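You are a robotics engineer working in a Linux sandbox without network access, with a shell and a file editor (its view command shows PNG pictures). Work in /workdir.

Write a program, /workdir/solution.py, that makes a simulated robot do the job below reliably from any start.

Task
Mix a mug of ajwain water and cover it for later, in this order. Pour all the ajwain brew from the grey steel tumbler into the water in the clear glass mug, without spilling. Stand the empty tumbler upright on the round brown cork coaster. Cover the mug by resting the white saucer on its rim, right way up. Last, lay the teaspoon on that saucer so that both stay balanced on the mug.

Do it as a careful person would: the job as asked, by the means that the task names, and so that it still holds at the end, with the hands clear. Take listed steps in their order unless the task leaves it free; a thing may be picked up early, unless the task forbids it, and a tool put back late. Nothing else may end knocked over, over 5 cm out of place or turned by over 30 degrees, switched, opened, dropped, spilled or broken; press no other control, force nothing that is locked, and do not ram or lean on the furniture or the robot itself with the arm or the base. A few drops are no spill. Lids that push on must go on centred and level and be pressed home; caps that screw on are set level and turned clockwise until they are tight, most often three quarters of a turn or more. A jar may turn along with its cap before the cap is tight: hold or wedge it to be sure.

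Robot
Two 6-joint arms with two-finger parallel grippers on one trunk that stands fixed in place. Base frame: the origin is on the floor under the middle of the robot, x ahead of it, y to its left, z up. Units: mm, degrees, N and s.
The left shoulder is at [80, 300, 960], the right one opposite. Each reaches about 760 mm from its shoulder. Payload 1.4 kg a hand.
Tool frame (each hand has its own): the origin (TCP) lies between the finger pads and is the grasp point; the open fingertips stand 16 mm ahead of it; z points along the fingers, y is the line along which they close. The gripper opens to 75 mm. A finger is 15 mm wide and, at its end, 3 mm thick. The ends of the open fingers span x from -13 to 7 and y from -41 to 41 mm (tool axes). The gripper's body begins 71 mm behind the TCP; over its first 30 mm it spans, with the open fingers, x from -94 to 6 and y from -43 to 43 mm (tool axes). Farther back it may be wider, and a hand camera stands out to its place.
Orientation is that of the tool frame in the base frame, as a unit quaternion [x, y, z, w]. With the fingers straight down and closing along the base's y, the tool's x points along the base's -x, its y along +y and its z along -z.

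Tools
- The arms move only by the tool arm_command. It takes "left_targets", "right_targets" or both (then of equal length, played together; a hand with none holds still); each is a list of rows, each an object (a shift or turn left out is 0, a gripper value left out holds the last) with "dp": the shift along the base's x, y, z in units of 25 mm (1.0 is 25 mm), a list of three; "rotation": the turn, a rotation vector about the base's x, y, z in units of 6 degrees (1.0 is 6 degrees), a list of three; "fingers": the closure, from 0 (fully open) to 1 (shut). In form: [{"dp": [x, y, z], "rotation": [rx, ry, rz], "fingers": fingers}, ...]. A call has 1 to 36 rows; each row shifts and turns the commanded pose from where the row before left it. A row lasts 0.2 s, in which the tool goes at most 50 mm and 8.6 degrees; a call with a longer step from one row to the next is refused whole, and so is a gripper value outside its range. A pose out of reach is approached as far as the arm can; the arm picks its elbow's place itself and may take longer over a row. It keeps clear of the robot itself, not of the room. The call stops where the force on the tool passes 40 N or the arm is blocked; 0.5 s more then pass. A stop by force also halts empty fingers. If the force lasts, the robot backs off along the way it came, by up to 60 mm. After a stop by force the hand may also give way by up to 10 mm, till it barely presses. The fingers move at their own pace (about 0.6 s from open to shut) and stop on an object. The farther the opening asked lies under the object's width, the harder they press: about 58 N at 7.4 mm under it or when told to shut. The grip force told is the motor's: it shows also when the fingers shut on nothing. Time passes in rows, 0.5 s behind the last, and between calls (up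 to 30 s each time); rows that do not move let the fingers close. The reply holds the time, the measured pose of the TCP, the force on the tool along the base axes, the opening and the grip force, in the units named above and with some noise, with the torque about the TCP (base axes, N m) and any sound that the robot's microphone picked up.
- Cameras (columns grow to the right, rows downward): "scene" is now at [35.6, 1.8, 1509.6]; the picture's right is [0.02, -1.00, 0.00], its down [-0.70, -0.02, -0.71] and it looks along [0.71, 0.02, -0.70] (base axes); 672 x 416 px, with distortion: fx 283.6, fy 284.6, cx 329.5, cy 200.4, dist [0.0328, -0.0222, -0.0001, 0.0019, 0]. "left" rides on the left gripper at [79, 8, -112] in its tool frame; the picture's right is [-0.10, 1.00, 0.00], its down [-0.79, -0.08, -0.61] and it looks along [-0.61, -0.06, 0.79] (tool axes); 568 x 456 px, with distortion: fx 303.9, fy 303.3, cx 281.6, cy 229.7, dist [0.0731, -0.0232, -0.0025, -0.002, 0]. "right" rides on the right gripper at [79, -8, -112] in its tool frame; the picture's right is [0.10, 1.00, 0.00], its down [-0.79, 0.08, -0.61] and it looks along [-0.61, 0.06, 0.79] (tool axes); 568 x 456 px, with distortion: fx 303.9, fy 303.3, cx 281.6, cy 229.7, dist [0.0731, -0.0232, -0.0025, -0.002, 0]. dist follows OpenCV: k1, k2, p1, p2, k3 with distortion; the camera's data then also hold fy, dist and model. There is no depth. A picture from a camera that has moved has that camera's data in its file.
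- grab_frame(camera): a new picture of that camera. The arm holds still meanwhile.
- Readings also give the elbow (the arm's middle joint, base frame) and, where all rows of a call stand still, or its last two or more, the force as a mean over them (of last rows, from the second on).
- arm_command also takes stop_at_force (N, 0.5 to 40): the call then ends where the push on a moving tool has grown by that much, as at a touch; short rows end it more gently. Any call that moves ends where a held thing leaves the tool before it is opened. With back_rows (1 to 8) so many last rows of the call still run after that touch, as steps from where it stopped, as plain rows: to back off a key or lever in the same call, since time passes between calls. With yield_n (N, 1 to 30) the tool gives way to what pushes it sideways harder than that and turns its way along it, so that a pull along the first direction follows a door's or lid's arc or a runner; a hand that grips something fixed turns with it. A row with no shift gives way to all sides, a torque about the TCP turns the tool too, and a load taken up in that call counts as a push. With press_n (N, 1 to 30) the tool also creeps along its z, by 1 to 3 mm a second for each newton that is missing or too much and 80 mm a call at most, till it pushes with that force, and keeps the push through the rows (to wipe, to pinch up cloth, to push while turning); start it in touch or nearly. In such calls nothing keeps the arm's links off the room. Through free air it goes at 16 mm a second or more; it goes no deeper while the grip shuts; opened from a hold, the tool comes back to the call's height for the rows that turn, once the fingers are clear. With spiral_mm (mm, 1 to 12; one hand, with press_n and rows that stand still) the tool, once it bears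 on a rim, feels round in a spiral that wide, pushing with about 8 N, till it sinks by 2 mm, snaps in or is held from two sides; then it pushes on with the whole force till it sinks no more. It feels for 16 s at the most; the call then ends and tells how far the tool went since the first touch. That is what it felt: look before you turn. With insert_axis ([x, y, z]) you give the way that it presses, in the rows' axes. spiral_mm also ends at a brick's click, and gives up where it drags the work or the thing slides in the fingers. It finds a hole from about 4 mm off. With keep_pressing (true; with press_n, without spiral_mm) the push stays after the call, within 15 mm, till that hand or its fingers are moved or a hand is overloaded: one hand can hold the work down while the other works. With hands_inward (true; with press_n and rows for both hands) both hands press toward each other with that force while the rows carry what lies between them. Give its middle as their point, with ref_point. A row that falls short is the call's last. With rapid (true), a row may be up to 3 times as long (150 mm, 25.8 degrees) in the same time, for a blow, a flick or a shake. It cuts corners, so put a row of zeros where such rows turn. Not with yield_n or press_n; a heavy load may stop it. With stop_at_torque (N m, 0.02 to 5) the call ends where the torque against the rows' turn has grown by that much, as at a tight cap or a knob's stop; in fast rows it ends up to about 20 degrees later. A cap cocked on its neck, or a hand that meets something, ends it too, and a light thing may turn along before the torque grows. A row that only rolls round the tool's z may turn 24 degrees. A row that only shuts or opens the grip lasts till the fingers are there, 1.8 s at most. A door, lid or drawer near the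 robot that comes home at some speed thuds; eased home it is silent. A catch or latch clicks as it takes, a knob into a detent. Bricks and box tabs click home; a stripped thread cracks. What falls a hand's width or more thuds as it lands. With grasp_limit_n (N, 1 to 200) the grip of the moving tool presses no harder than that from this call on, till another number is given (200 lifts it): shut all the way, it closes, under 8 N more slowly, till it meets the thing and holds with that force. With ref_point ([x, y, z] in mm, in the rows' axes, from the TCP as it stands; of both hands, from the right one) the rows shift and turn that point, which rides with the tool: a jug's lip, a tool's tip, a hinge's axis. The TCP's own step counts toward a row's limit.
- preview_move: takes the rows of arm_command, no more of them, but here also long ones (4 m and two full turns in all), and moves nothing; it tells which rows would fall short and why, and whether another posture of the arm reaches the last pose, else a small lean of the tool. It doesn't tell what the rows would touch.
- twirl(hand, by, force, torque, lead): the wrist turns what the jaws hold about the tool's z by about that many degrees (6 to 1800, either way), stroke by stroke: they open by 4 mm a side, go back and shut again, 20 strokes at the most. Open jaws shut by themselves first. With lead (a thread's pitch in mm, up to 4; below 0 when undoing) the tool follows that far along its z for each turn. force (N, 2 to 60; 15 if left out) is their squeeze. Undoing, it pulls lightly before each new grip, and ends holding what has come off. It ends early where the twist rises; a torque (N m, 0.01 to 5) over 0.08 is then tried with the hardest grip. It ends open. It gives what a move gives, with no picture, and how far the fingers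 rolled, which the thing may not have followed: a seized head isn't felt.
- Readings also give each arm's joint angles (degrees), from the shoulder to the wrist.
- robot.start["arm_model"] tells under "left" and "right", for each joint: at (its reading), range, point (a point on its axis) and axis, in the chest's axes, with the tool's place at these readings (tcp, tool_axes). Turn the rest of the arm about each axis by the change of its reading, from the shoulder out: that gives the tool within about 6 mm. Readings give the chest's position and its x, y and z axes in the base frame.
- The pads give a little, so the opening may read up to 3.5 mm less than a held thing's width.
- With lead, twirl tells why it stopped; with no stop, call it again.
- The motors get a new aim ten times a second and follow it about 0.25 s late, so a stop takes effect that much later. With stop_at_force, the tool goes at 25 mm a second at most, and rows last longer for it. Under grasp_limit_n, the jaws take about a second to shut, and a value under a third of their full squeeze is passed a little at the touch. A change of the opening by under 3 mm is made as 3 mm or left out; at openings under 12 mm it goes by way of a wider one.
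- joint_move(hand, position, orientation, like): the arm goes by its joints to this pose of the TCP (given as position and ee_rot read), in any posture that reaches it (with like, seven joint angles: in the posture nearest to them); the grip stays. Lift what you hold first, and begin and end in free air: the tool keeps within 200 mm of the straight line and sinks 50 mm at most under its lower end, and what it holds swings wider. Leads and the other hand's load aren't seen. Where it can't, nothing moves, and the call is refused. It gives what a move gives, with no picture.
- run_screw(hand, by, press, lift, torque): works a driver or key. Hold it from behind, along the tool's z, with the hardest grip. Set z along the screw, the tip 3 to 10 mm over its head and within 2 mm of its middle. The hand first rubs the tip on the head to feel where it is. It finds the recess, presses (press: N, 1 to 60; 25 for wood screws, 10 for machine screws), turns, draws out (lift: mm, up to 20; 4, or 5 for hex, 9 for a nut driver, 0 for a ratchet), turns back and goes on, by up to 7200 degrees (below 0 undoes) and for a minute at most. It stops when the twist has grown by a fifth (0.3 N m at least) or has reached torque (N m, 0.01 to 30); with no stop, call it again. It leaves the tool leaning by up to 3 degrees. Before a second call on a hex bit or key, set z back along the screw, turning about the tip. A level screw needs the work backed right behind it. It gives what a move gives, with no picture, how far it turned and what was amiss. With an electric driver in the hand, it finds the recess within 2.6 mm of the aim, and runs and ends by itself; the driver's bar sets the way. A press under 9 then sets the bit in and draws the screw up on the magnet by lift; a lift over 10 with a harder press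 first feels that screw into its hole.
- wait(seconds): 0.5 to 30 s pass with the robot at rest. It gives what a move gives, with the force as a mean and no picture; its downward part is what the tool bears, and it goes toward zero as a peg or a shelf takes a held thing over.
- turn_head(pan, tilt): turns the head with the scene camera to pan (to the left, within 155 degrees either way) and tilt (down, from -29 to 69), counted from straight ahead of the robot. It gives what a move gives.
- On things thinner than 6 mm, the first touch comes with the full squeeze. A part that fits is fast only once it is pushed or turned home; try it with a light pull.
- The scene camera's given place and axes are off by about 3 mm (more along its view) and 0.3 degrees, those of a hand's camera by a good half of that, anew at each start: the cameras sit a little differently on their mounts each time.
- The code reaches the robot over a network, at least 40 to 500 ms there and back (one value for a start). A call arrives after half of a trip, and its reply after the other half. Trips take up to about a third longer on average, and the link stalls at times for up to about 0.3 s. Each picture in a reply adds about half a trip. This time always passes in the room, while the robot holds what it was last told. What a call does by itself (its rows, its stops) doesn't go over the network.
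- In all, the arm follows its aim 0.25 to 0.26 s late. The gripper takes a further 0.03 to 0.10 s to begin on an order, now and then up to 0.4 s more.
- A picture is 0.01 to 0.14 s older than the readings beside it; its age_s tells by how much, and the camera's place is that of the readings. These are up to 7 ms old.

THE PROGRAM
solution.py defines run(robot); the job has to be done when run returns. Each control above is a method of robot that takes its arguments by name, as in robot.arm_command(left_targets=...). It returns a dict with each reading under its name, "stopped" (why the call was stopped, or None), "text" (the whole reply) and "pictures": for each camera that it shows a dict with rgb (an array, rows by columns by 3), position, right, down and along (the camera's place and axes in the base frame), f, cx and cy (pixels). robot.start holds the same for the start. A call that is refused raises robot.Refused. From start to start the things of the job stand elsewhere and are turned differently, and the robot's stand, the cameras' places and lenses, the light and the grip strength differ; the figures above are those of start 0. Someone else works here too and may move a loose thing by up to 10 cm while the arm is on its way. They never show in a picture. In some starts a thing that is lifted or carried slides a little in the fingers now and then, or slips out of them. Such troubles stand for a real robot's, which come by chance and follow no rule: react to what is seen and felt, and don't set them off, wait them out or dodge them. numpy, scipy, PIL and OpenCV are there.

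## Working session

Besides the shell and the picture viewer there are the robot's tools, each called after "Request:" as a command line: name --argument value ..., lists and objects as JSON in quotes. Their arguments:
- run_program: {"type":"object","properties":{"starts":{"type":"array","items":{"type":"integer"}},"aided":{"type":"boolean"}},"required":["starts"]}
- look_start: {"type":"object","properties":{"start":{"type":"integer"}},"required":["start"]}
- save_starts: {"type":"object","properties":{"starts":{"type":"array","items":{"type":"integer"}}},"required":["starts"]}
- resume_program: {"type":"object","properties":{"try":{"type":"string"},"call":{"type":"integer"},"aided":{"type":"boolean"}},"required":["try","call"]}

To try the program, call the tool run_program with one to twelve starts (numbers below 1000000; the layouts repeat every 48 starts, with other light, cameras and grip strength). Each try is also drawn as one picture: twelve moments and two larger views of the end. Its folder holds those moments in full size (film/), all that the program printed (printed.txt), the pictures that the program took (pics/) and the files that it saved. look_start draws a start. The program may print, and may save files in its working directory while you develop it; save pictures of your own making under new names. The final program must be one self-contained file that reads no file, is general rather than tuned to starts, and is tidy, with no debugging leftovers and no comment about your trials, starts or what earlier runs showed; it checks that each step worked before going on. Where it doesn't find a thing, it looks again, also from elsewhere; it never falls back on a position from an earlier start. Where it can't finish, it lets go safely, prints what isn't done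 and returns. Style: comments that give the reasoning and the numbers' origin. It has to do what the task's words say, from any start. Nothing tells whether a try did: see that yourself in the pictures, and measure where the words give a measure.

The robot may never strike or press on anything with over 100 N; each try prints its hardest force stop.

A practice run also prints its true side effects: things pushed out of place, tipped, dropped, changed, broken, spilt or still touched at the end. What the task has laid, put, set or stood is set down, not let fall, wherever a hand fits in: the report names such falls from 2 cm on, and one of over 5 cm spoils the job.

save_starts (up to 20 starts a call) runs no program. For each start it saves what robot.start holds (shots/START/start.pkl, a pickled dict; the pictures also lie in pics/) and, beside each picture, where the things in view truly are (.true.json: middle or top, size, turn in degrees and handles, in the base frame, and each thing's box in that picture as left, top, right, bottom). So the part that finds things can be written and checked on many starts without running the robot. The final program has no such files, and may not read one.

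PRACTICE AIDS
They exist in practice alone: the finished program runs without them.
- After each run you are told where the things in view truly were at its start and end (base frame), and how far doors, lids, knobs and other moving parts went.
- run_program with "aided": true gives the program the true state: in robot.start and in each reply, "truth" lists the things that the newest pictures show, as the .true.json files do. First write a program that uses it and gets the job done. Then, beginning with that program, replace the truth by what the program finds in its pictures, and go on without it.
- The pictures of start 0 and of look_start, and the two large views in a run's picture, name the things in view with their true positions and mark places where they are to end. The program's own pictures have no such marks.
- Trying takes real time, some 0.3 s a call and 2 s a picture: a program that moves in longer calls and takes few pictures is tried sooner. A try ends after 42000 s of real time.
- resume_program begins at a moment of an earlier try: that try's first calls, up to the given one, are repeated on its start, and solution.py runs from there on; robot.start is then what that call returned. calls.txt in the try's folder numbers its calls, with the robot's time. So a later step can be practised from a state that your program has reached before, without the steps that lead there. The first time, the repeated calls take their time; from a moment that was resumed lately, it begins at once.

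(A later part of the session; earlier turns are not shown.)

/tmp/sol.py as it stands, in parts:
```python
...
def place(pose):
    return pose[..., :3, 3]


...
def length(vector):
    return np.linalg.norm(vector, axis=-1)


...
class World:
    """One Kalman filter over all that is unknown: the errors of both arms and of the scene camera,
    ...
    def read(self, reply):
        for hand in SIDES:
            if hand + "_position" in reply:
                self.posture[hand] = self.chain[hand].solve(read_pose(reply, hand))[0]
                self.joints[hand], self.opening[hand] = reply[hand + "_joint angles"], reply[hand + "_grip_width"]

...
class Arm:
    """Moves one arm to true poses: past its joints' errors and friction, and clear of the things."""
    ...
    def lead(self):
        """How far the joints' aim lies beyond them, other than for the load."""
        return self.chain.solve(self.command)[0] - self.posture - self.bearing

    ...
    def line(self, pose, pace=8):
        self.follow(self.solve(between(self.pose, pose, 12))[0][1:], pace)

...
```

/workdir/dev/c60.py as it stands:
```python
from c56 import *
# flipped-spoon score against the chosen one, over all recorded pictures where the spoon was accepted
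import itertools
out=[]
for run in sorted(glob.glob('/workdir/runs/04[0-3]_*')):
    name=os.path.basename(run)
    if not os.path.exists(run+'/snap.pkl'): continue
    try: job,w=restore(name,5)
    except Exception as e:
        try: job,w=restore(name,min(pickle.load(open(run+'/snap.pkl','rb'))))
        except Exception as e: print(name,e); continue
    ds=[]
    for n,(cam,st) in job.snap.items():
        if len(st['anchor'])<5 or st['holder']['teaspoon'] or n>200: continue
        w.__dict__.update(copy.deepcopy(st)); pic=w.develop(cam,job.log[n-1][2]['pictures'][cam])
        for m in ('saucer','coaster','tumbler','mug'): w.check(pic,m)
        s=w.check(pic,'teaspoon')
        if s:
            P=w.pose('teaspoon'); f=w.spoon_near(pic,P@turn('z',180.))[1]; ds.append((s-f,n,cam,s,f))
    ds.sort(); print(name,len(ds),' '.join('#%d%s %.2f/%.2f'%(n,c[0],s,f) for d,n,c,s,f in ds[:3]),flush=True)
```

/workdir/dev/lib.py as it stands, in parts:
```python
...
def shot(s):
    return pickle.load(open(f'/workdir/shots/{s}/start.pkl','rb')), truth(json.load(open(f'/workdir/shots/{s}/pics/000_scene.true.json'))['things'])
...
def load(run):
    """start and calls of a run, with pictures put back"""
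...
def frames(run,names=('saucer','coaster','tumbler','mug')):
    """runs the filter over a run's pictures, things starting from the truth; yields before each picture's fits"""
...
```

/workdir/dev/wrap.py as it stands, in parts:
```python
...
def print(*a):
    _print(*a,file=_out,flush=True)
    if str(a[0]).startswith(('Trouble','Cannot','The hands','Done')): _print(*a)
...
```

View /workdir/dev/t.png

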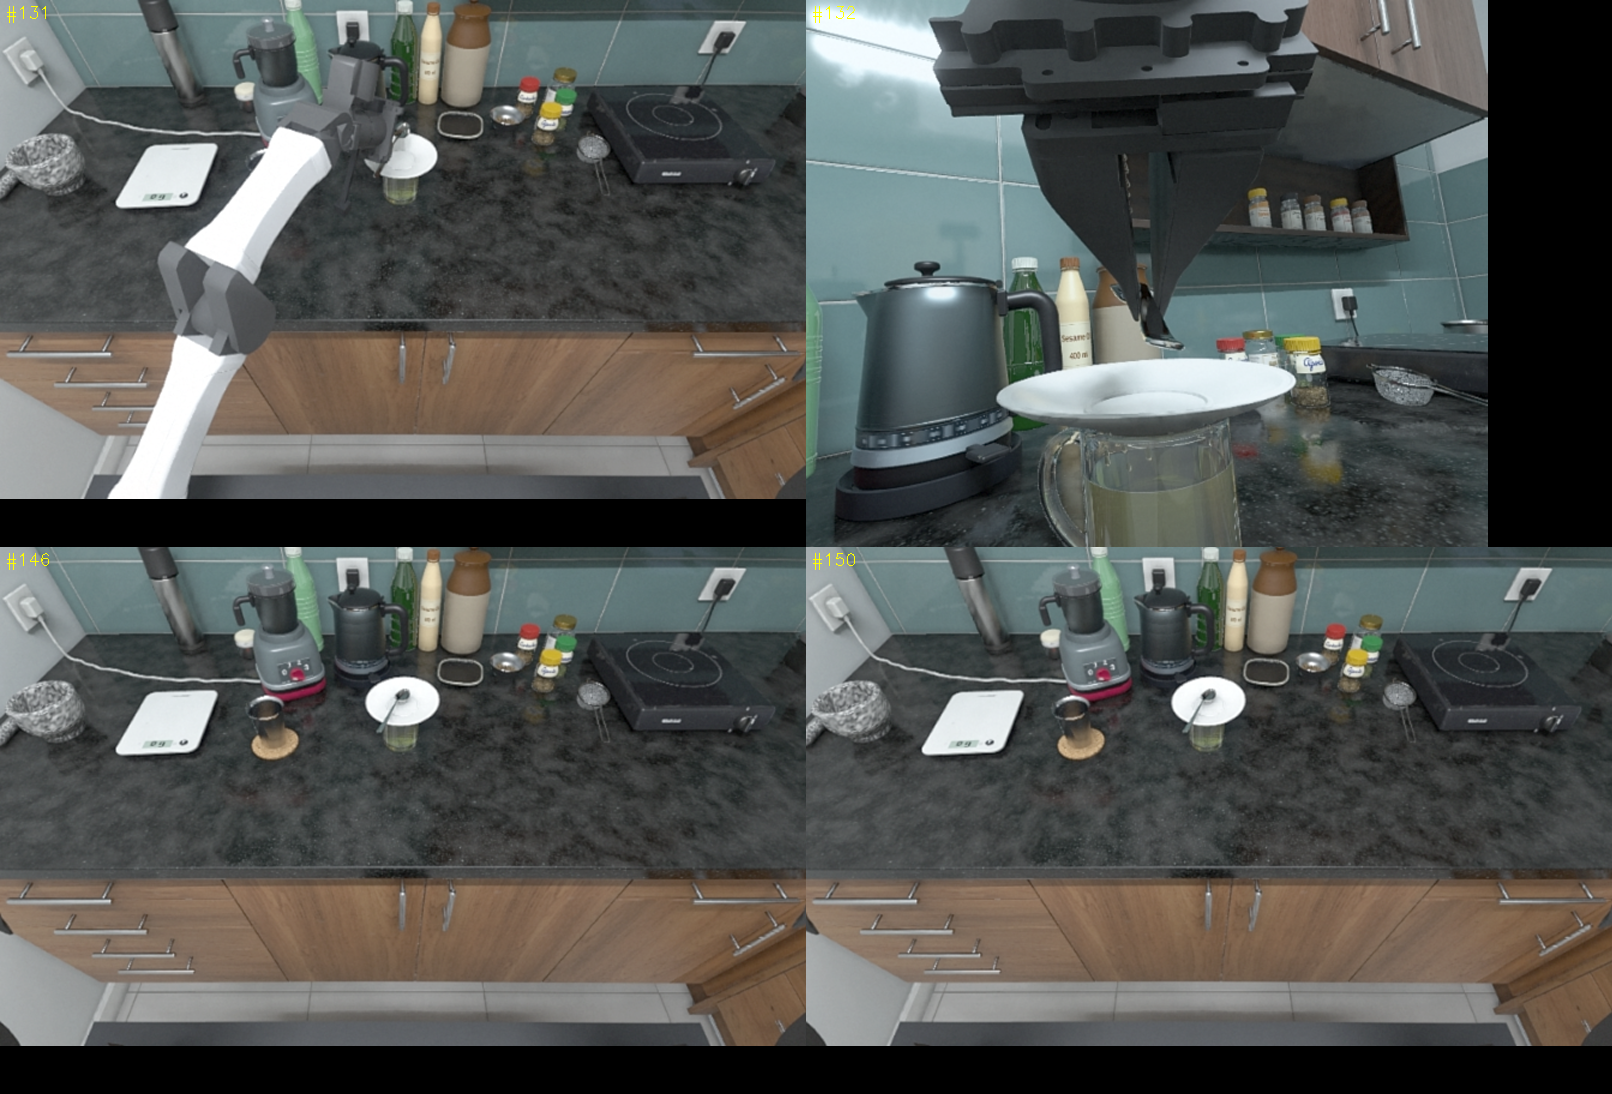

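```bash
cd /workdir/dev; cat > plot.py <<'E'
import numpy as np,cv2
def sc(x,y,xl,yl,title='',c=None,W=400,H=300):
    im=np.full((H,W,3),255,np.uint8); X=lambda v:int((v-xl[0])/(xl[1]-xl[0])*W); Y=lambda v:int(H-(v-yl[0])/(yl[1]-yl[0])*H)
    for v in range(int(xl[0]),int(xl[1])+1): cv2.line(im,(X(v),0),(X(v),H),(120,)*3 if v==0 else (220,)*3)
    for v in range(int(yl[0]),int(yl[1])+1): cv2.line(im,(0,Y(v)),(W,Y(v)),(120,)*3 if v==0 else (220,)*3)
    for i,(a,b) in enumerate(zip(x,y)): cv2.circle(im,(X(a),Y(b)),1,(0,0,0) if c is None else (0,0,255) if c[i]>0 else (255,0,0) if c[i]<0 else (0,160,0),-1)
    cv2.putText(im,title,(3,14),0,.45,(0,100,0),1); cv2.rectangle(im,(0,0),(W-1,H-1),(0,0,0)); return im
def save(rows): cv2.imwrite('/workdir/dev/t.png',np.vstack([np.hstack(r) for r in rows]))
E
cat > c62.py <<'E'
import pickle; from plot import *
D=pickle.load(open('/tmp/D.pkl','rb')); R=[[],[],[]]
for col,(lo,hi) in enumerate(((0,23),(23,30),(30,45),(45,180))):
    S=[d for d in D if lo<d['q'][2]<=hi and (d['w']>72 or 4<d['w']<35)]
    dc=np.array([d['cmd'][-1]-d['cmd'][0] for d in S]); lead=np.array([d['cmd'][-1]-d['q'] for d in S]); 
    g=lambda x:np.sign(x)*np.log10(1+abs(x)*3)
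    R[0].append(sc(g(dc[:,2]),lead[:,2],(-2.6,2.6),(-3.5,3.5),'elbow %d-%d lead vs log cmd change'%(lo,hi)))
    R[1].append(sc(g(dc[:,1]),lead[:,1],(-2.6,2.6),(-2.5,2.5),'shoulder'))
    R[2].append(sc(lead[:,2],lead[:,1],(-3.5,3.5),(-2.5,2.5),'shoulder lead vs elbow lead',np.sign(dc[:,2].round(1))))
save(R)
E
python c62.py
```

```text
(no output)
```

View /workdir/dev/t.png

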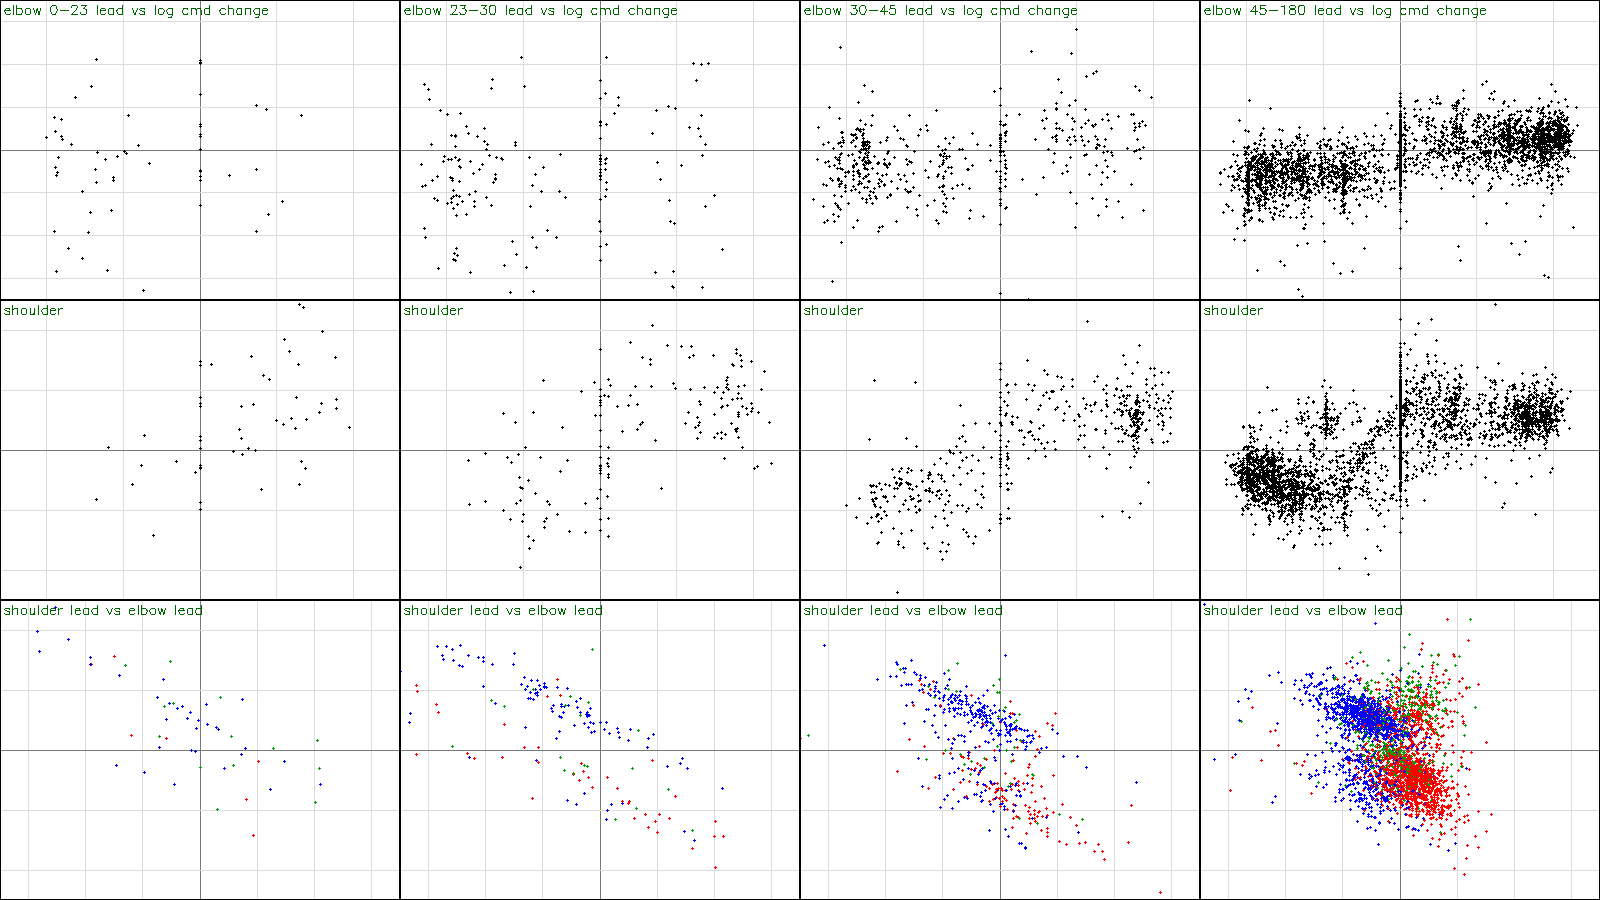

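```bash
cd /workdir/dev; cat > c63.py <<'E'
import pickle,collections; from plot import *
D=pickle.load(open('/tmp/D.pkl','rb'))
by=collections.defaultdict(list)
for d in D:
    if not (d['w']>72 or 4<d['w']<35): continue
    dq=d['q']-d['q0']; c=d['cmd']
    # last direction of command
    def lastdir(j):
        for k in range(len(c)-2,-1,-1):
            if abs(c[-1,j]-c[k,j])>2: return np.sign(c[-1,j]-c[k,j])
        return 0
    se=lastdir(2); ss=lastdir(1)
    if se==0 or ss==0: continue
    lead=c[-1]-d['q']; e=d['q'][2]; k=516*np.sin(np.radians(e/2))*np.pi/360
    by[d['run'],d['h']].append((d['i'],e,(lead[2]-0.4*se)*k,-2*(lead[1]-0.62*ss)*k))
for k in list(by)[-14:]:
    print(k,' '.join('%d:%d(%.1f %.1f)'%x for x in by[k] if x[1]<70)[:700])
E
python c63.py
```

```text
('043_start237', 'left') 9:62(2.1 3.3) 10:48(0.4 -0.3) 12:38(0.3 -0.3) 14:64(-0.5 0.1) 16:42(-0.5 1.3) 86:40(1.7 2.8) 87:45(1.7 3.5) 88:69(-0.2 2.4) 145:48(1.6 3.7) 148:50(2.3 4.1) 153:52(1.8 1.7) 178:53(-0.7 0.9) 179:31(1.3 1.6) 182:27(0.6 0.7) 185:34(0.4 1.9) 194:59(1.3 4.2) 205:53(0.0 3.9)
('043_start237', 'right') 20:67(0.7 1.4) 21:57(-0.8 -0.9) 23:33(1.1 1.0) 25:41(0.7 2.2) 26:49(0.3 1.7) 28:56(-0.5 0.5) 30:68(-0.8 -0.7) 93:25(1.8 1.7) 96:57(0.7 1.6) 113:29(0.6 0.4) 116:59(-0.8 0.7)
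('043_start238', 'left') 6:64(-1.8 0.6) 7:50(-2.1 -0.4) 9:67(-1.5 1.2) 11:31(-2.1 -1.4) 13:43(-3.3 -2.7) 121:47(-1.9 -0.8) 143:49(-1.9 -1.9) 144:24(-1.9 -1.5) 147:49(-1.2 0.2)
('043_start238', 'right') 17:36(-0.4 -0.5) 19:44(-0.8 0.1) 23:55(-1.6 -1.4) 31:57(-0.7 -0.7) 32:36(2.7 2.6) 78:39(-0.6 0.5) 79:42(-0.5 0.7) 80:56(-0.3 0.9) 129:56(0.5 0.3) 130:35(0.7 -2.6) 131:15(0.4 -2.9) 134:23(-9.7 -26.7) 135:25(-20.4 -43.5) 136:31(-32.2 -74.0) 137:34(-33.7 -95.4) 138:37(-41.5 -114.6) 153:63(-0.5 -0.8) 196:58(-0.9 -0.1) 211:66(-0.9 -0.1) 217:46(-2.2 -2.3) 221:46(-1.9 -2.3) 231:57(-0.3 0.2) 246:66(-2.1 -0.1) 252:45(-0.7 -0.7) 281:66(-1.4 -0.8) 287:46(-1.7 -1.8) 291:45(-1.0 -0.3) 316:66(-0.8 -0.1) 322:45(0.1 0.4) 351:66(-0.5 0.5) 357:44(0.4 0.6) 386:66(-0.8 0.2) 392:45(-1.4 -0.9)
('043_start262', 'left') 10:43(0.1 -0.6) 12:24(0.9 0.6) 112:62(0.5 0.3) 113:47(0.8 0.3) 116:37(-0.3 -0.6) 119:44(-0.8 -0.2) 120:34(0.1 -0.4) 126:66(-0.3 1.2) 127:37(-1.2 -1.3) 130:43(0.5 1.4) 136:53(0.4 0.9)
('043_start262', 'right') 20:62(0.7 1.4) 21:47(-0.4 -1.3) 24:24(1.2 0.8) 26:63(0.1 0.9) 28:33(-0.1 0.3) 30:55(0.1 -0.2) 36:67(0.3 0.8) 37:56(1.8 2.3) 62:55(0.6 0.9) 106:56(-0.8 0.6) 107:60(0.1 0.9) 140:62(0.2 -0.0) 167:50(-0.5 -1.1) 179:33(-1.7 -1.9) 192:54(-1.4 -1.9)
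('043_start264', 'left') 3:46(-1.8 -0.6) 9:51(0.6 1.2) 11:42(-0.0 -0.1) 15:42(0.2 2.0) 33:38(1.2 1.5) 120:50(0.5 1.1) 128:61(0.4 0.8) 141:57(-1.6 -1.1) 143:61(-0.6 -0.3) 145:57(-1.6 -0.1) 147:29(-0.9 -0.5) 160:58(-1.6 -0.3) 162:61(-1.1 -0.6) 164:58(-3.1 -2.4) 166:27(0.2 0.1) 179:58(-1.7 -0.3) 181:61(-1.0 -1.2) 183:57(-2.1 -1.0) 185:27(0.8 0.9) 198:58(-2.0 -0.7) 200:62(-1.4 -1.6) 202:57(-3.1 -2.0) 204:27(-0.3 0.0) 217:58(-2.2 -1.2) 219:61(-1.1 -1.9) 221:57(-1.6 -0.1) 223:28(-0.8 -0.7) 236:58(-2.7 -1.9) 238:62(-1.9 -1.2) 240:59(-6.7 -8.0) 243:29(-1.0 -0.5) 256:58(-2.7 -1.6) 258:62(-2.9 -2.8) 260:59(-7.4 -9.1) 263:26(1.3 1.2)
('043_start264', 'right') 4:46(-1.9 -1.6) 19:59(-0.3 -0.1) 20:42(-0.8 -0.8) 22:28(-1.0 -1.3) 24:49(-0.4 1.1) 26:42(0.4 -0.3) 59:58(1.4 2.3) 60:42(1.6 1.2) 66:44(-0.3 2.3) 69:20(-1.2 -1.5) 79:15(0.2 0.1) 123:24(1.5 1.7) 125:29(-0.9 -0.2)
('043_start265', 'left') 9:54(0.0 -0.3) 10:35(0.6 1.0) 12:37(-1.3 -0.9) 14:28(-0.8 -1.0) 16:46(-0.2 0.0)
('043_start265', 'right') 20:53(0.4 0.8) 22:51(-0.5 -1.2) 24:68(-1.4 -1.0) 27:38(-1.0 -1.0) 82:69(-1.2 -1.3) 109:40(-0.6 1.0) 110:48(-1.5 0.4) 111:66(-2.8 -1.2) 115:69(-0.2 0.5) 116:56(-0.2 -1.0) 119:43(-0.8 -0.5) 120:29(-0.7 -1.0) 121:57(0.3 2.2) 126:68(-0.6 -0.9) 127:53(-0.5 -1.0) 128:27(-0.6 -0.9) 129:54(0.2 1.6) 130:68(-1.5 0.2) 135:55(0.0 -0.1) 176:68(-1.1 -0.9)
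('043_start280', 'left') 9:49(-0.2 -0.1) 11:33(0.5 1.3) 13:57(-1.6 0.4) 15:54(-0.9 -0.7) 105:44(0.2 1.6) 106:54(0.2 1.9) 168:67(-0.0 0.6) 171:52(-0.8 -2.1) 174:54(-0.2 1.3) 181:52(-0.5 1.3) 194:45(1.1 2.4) 195:62(-0.2 1.3)
('043_start280', 'right') 19:39(0.9 0.6) 21:48(0.2 1.9) 27:42(-0.7 -0.9) 111:53(0.7 1.0) 114:20(0.6 0.4) 117:26(0.1 0.6) 118:64(-0.1 0.2) 121:58(1.5 2.2) 123:50(-0.9 -1.6) 126:55(1.1 3.0) 134:52(0.5 1.5)
('043_start307', 'left') 11:55(-2.5 -2.7) 13:44(-0.7 -0.8) 15:59(0.7 1.8) 18:36(1.2 1.3) 115:67(-1.3 -1.3) 116:55(-1.4 -1.9) 119:59(-1.1 0.4) 129:27(-1.7 -1.8) 143:21(-0.3 -1.1) 144:49(-1.5 -1.8)
('043_start307', 'right') 22:63(0.8 1.8) 23:50(-1.8 -2.4) 25:28(-0.8 -0.7) 27:35(0.1 1.1) 29:24(-0.0 0.4) 87:60(1.7 1.3)
```

```bash
cd /workdir/dev; cat /tmp/c60.txt; cat > c64.py <<'E'
from lib import *
import collections
from scipy.optimize import minimize
D=pickle.load(open('/tmp/D.pkl','rb')); d0,_=shot(0); ch=World(d0).chain['left']
by=collections.defaultdict(list)
for d in D: by[d['run'],d['h']].append(d)
light=lambda d: d['w']>72 or 4<d['w']<35
def predict(mode,ST,tau=1e9,keep=1.0):
    E=[]
    for L in by.values():
        s=np.zeros(6); prev=None
        for d in L:
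            c=d['cmd']; q=d['q0'].copy(); lead=c[0]-q
            if mode==0:
                lo,hi=np.minimum(lead,-ST),np.maximum(lead,ST)
                for x in c[1:]: q=np.clip(q,x-hi,x-lo)
            else:
                b=lead-s
                for k,x in enumerate(c[1:],1):
                    a=x-b*keep*np.exp(-k/tau); q=np.clip(q,a-ST,a+ST)
                s=a-q
            moved=np.abs(c[-1]-c[0]).max()
            if light(d) and prev is not None and light(prev) and moved>.05 and np.abs(lead).max()<4 and np.abs(c[-1]-d['q']).max()<4: E.append(np.r_[d['q']-q,len(c)-1,d['q'][2],d['q']])
            prev=d
    E=np.array(E); P=ch.frames(E[:,8:])[-1]; Q=ch.frames(E[:,8:]-E[:,:6])[-1]
    return E,length(place(P)-place(Q))
def show(tag,*a,**k):
    E,e=predict(*a,**k); o=[]
    for nm,m in (('short straight',(E[:,6]<=8)&(E[:,7]<36)),('short',(E[:,6]<=8)&(E[:,7]>=36)),('mid',(E[:,6]>8)&(E[:,6]<=16)),('long',E[:,6]>16)):
        o.append('%s n%d rms %.1f p95 %.1f'%(nm,m.sum(),np.sqrt((e[m]**2).mean()),np.percentile(e[m],95)))
    print(tag,' | '.join(o),'joint',np.sqrt((E[:,:6]**2).mean(0)),flush=True)
if __name__=='__main__':
    ST=Arm.STICTION
    show('now     ',0,ST)
    S2=np.array([.25,.62,.4,.45,.3,.3])
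    show('now ST2 ',0,S2)
    for tau in (1e9,30,15,8): show('inc ST2 tau %g'%tau,1,S2,tau)
    show('inc ST  tau 15',1,ST,15)
    show('nobias ST2',1,S2,15,0)
E
python c64.py
```

```text
040_start222 21 #135s 0.92/0.75 #153r 0.87/0.63 #118s 0.97/0.71
040_start223 17 #132s 0.98/0.72 #32s 0.99/0.72 #79s 0.99/0.71
040_start224 10 #35l 0.79/0.38 #30s 0.96/0.46 #69s 0.95/0.43
040_start225 31 #158s 0.95/0.79 #175s 0.90/0.73 #172s 0.90/0.70
040_start226 20 #59l 0.72/0.53 #120s 0.94/0.60 #147r 0.90/0.51
040_start227 19 #115l 0.84/0.64 #34l 0.76/0.52 #83s 0.93/0.61
040_start228 19 #10l 0.81/0.57 #111s 0.92/0.54 #112r 0.93/0.50
040_start229 12 #131r 0.86/0.73 #123s 0.77/0.53 #30s 0.86/0.57
040_start230 15 #113r 0.93/0.65 #44s 0.79/0.49 #84s 0.90/0.49
040_start231 14 #86s 0.97/0.68 #37s 0.98/0.66 #106s 0.98/0.66
now      short straight n141 rms 6.8 p95 16.3 | short n746 rms 3.5 p95 6.7 | mid n761 rms 4.0 p95 7.7 | long n1672 rms 4.4 p95 7.4 joint [0.16 0.36 0.65 0.53 0.26 0.25]
now ST2  short straight n141 rms 6.6 p95 15.5 | short n746 rms 3.6 p95 6.7 | mid n761 rms 3.6 p95 6.9 | long n1672 rms 3.3 p95 5.6 joint [0.16 0.34 0.54 0.47 0.26 0.25]
inc ST2 tau 1e+09 short straight n141 rms 6.5 p95 13.1 | short n746 rms 3.7 p95 7.0 | mid n761 rms 4.8 p95 9.7 | long n1672 rms 3.8 p95 6.7 joint [0.19 0.43 0.55 0.53 0.33 0.31]
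inc ST2 tau 30 short straight n141 rms 5.9 p95 12.5 | short n746 rms 3.5 p95 6.7 | mid n761 rms 4.0 p95 8.1 | long n1672 rms 3.0 p95 5.3 joint [0.16 0.36 0.49 0.46 0.28 0.26]
inc ST2 tau 15 short straight n141 rms 5.6 p95 11.7 | short n746 rms 3.4 p95 6.6 | mid n761 rms 3.7 p95 7.3 | long n1672 rms 3.0 p95 5.2 joint [0.16 0.33 0.5  0.45 0.26 0.25]
inc ST2 tau 8 short straight n141 rms 5.3 p95 12.9 | short n746 rms 3.4 p95 6.4 | mid n761 rms 3.5 p95 6.8 | long n1672 rms 3.1 p95 5.2 joint [0.16 0.33 0.52 0.45 0.26 0.25]
inc ST  tau 15 short straight n141 rms 6.8 p95 15.4 | short n746 rms 3.9 p95 7.5 | mid n761 rms 3.9 p95 7.5 | long n1672 rms 4.1 p95 7.4 joint [0.16 0.35 0.64 0.54 0.26 0.25]
nobias ST2 short straight n141 rms 7.5 p95 18.6 | short n746 rms 4.3 p95 8.0 | mid n761 rms 3.4 p95 6.3 | long n1672 rms 3.2 p95 5.3 joint [0.16 0.35 0.59 0.47 0.26 0.25]
```

```bash
cd /workdir/dev; pkill -f c60.py; cat > c65.py <<'E'
from c64 import *
import c64
# vectorised over sequences is awkward; use coordinate search on a few numbers
def cost(ST,tau,keep):
    E,e=predict(1,ST,tau,keep); w=np.where(E[:,6]<=8,2,1); return np.sqrt((w*np.minimum(e,15)**2).sum()/w.sum()),np.sqrt((E[:,:6]**2).mean(0))
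ST=np.array([.25,.62,.4,.45,.3,.3])
for f in (.5,.65,.8,1,1.2): print(f,*cost(ST*f,10,1),flush=True)
for e in (.2,.3,.5):
  for s in (.5,.6,.7): print(e,s,*cost(np.array([.25,s,e,.45,.3,.3]),10,1),flush=True)
for tau,keep in ((5,1),(10,.7),(20,.7),(20,.5),(60,.5)): print(tau,keep,*cost(np.array([.25,.6,.35,.45,.3,.3]),tau,keep),flush=True)
E
python c65.py
```

```text
0.5 4.312201120051612 [0.16 0.43 0.55 0.45 0.23 0.23]
0.65 3.8884647823807774 [0.15 0.38 0.53 0.44 0.23 0.22]
0.8 3.57967383606358 [0.15 0.34 0.52 0.43 0.24 0.23]
1 3.39030989539921 [0.16 0.33 0.51 0.45 0.26 0.25]
1.2 3.475847182584705 [0.18 0.36 0.52 0.48 0.29 0.27]
0.2 0.5 3.954662639831643 [0.16 0.34 0.55 0.45 0.26 0.25]
0.2 0.6 3.8687856872495936 [0.16 0.33 0.55 0.45 0.26 0.25]
0.2 0.7 3.92842703170307 [0.16 0.34 0.55 0.45 0.26 0.25]
0.3 0.5 3.706614336254049 [0.16 0.34 0.52 0.45 0.26 0.25]
0.3 0.6 3.552079476750261 [0.16 0.33 0.52 0.45 0.26 0.25]
0.3 0.7 3.55635950590395 [0.16 0.34 0.52 0.45 0.26 0.25]
0.5 0.5 3.7445631083117035 [0.16 0.34 0.53 0.45 0.26 0.25]
0.5 0.6 3.46973343439628 [0.16 0.33 0.53 0.45 0.26 0.25]
0.5 0.7 3.3485305317338083 [0.16 0.34 0.53 0.45 0.26 0.25]
5 1 3.489669950726866 [0.16 0.33 0.54 0.45 0.25 0.25]
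10 0.7 3.503831530808968 [0.16 0.33 0.53 0.44 0.26 0.24]
20 0.7 3.508585837637796 [0.16 0.33 0.5  0.44 0.26 0.25]
20 0.5 3.5381433744899016 [0.15 0.33 0.52 0.44 0.26 0.24]
60 0.5 3.5493366656517393 [0.16 0.33 0.5  0.44 0.26 0.25]
```

```bash
cd /workdir/dev; python - <<'E'
s=open('c64.py').read()
s=s.replace("                b=lead-s\n","                b=lead-s if mode==1 else lead-np.clip(lead,-ST,ST)\n")
open('c64.py','w').write(s)
E
cat > c65.py <<'E'
from c64 import *
S=np.array([.25,.7,.5,.45,.25,.25])
show('now      ',0,Arm.STICTION); show('now S    ',0,S)
for tau in (6,10,20,1e9): show('state %g'%tau,1,S,tau); show('free  %g'%tau,2,S,tau)
E
python c65.py
```

```text
now       short straight n141 rms 6.8 p95 16.3 | short n746 rms 3.5 p95 6.7 | mid n761 rms 4.0 p95 7.7 | long n1672 rms 4.4 p95 7.4 joint [0.16 0.36 0.65 0.53 0.26 0.25]
now S     short straight n141 rms 6.6 p95 16.3 | short n746 rms 3.4 p95 6.4 | mid n761 rms 3.5 p95 6.6 | long n1672 rms 3.5 p95 5.9 joint [0.16 0.36 0.55 0.47 0.25 0.24]
state 6 short straight n141 rms 5.6 p95 14.3 | short n746 rms 3.2 p95 6.2 | mid n761 rms 3.2 p95 6.2 | long n1672 rms 3.3 p95 5.5 joint [0.16 0.34 0.55 0.45 0.24 0.23]
free  6 short straight n141 rms 5.6 p95 11.7 | short n746 rms 3.4 p95 6.5 | mid n761 rms 3.3 p95 6.3 | long n1672 rms 3.3 p95 5.5 joint [0.16 0.35 0.55 0.45 0.24 0.23]
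state 10 short straight n141 rms 5.6 p95 12.3 | short n746 rms 3.2 p95 6.1 | mid n761 rms 3.2 p95 6.1 | long n1672 rms 3.2 p95 5.5 joint [0.16 0.34 0.53 0.45 0.24 0.23]
free  10 short straight n141 rms 5.4 p95 12.8 | short n746 rms 3.4 p95 6.6 | mid n761 rms 3.3 p95 6.5 | long n1672 rms 3.3 p95 5.4 joint [0.16 0.34 0.54 0.45 0.24 0.23]
state 20 short straight n141 rms 6.0 p95 12.6 | short n746 rms 3.2 p95 6.1 | mid n761 rms 3.5 p95 6.5 | long n1672 rms 3.2 p95 5.4 joint [0.16 0.36 0.51 0.45 0.25 0.24]
free  20 short straight n141 rms 5.3 p95 13.5 | short n746 rms 3.5 p95 6.7 | mid n761 rms 3.5 p95 6.8 | long n1672 rms 3.1 p95 5.3 joint [0.15 0.35 0.52 0.44 0.24 0.23]
state 1e+09 short straight n141 rms 6.8 p95 14.2 | short n746 rms 3.5 p95 6.7 | mid n761 rms 4.5 p95 8.6 | long n1672 rms 4.0 p95 7.2 joint [0.19 0.46 0.58 0.53 0.31 0.29]
free  1e+09 short straight n141 rms 5.5 p95 11.7 | short n746 rms 3.8 p95 6.9 | mid n761 rms 4.0 p95 7.5 | long n1672 rms 3.2 p95 5.6 joint [0.16 0.37 0.51 0.46 0.25 0.25]
```

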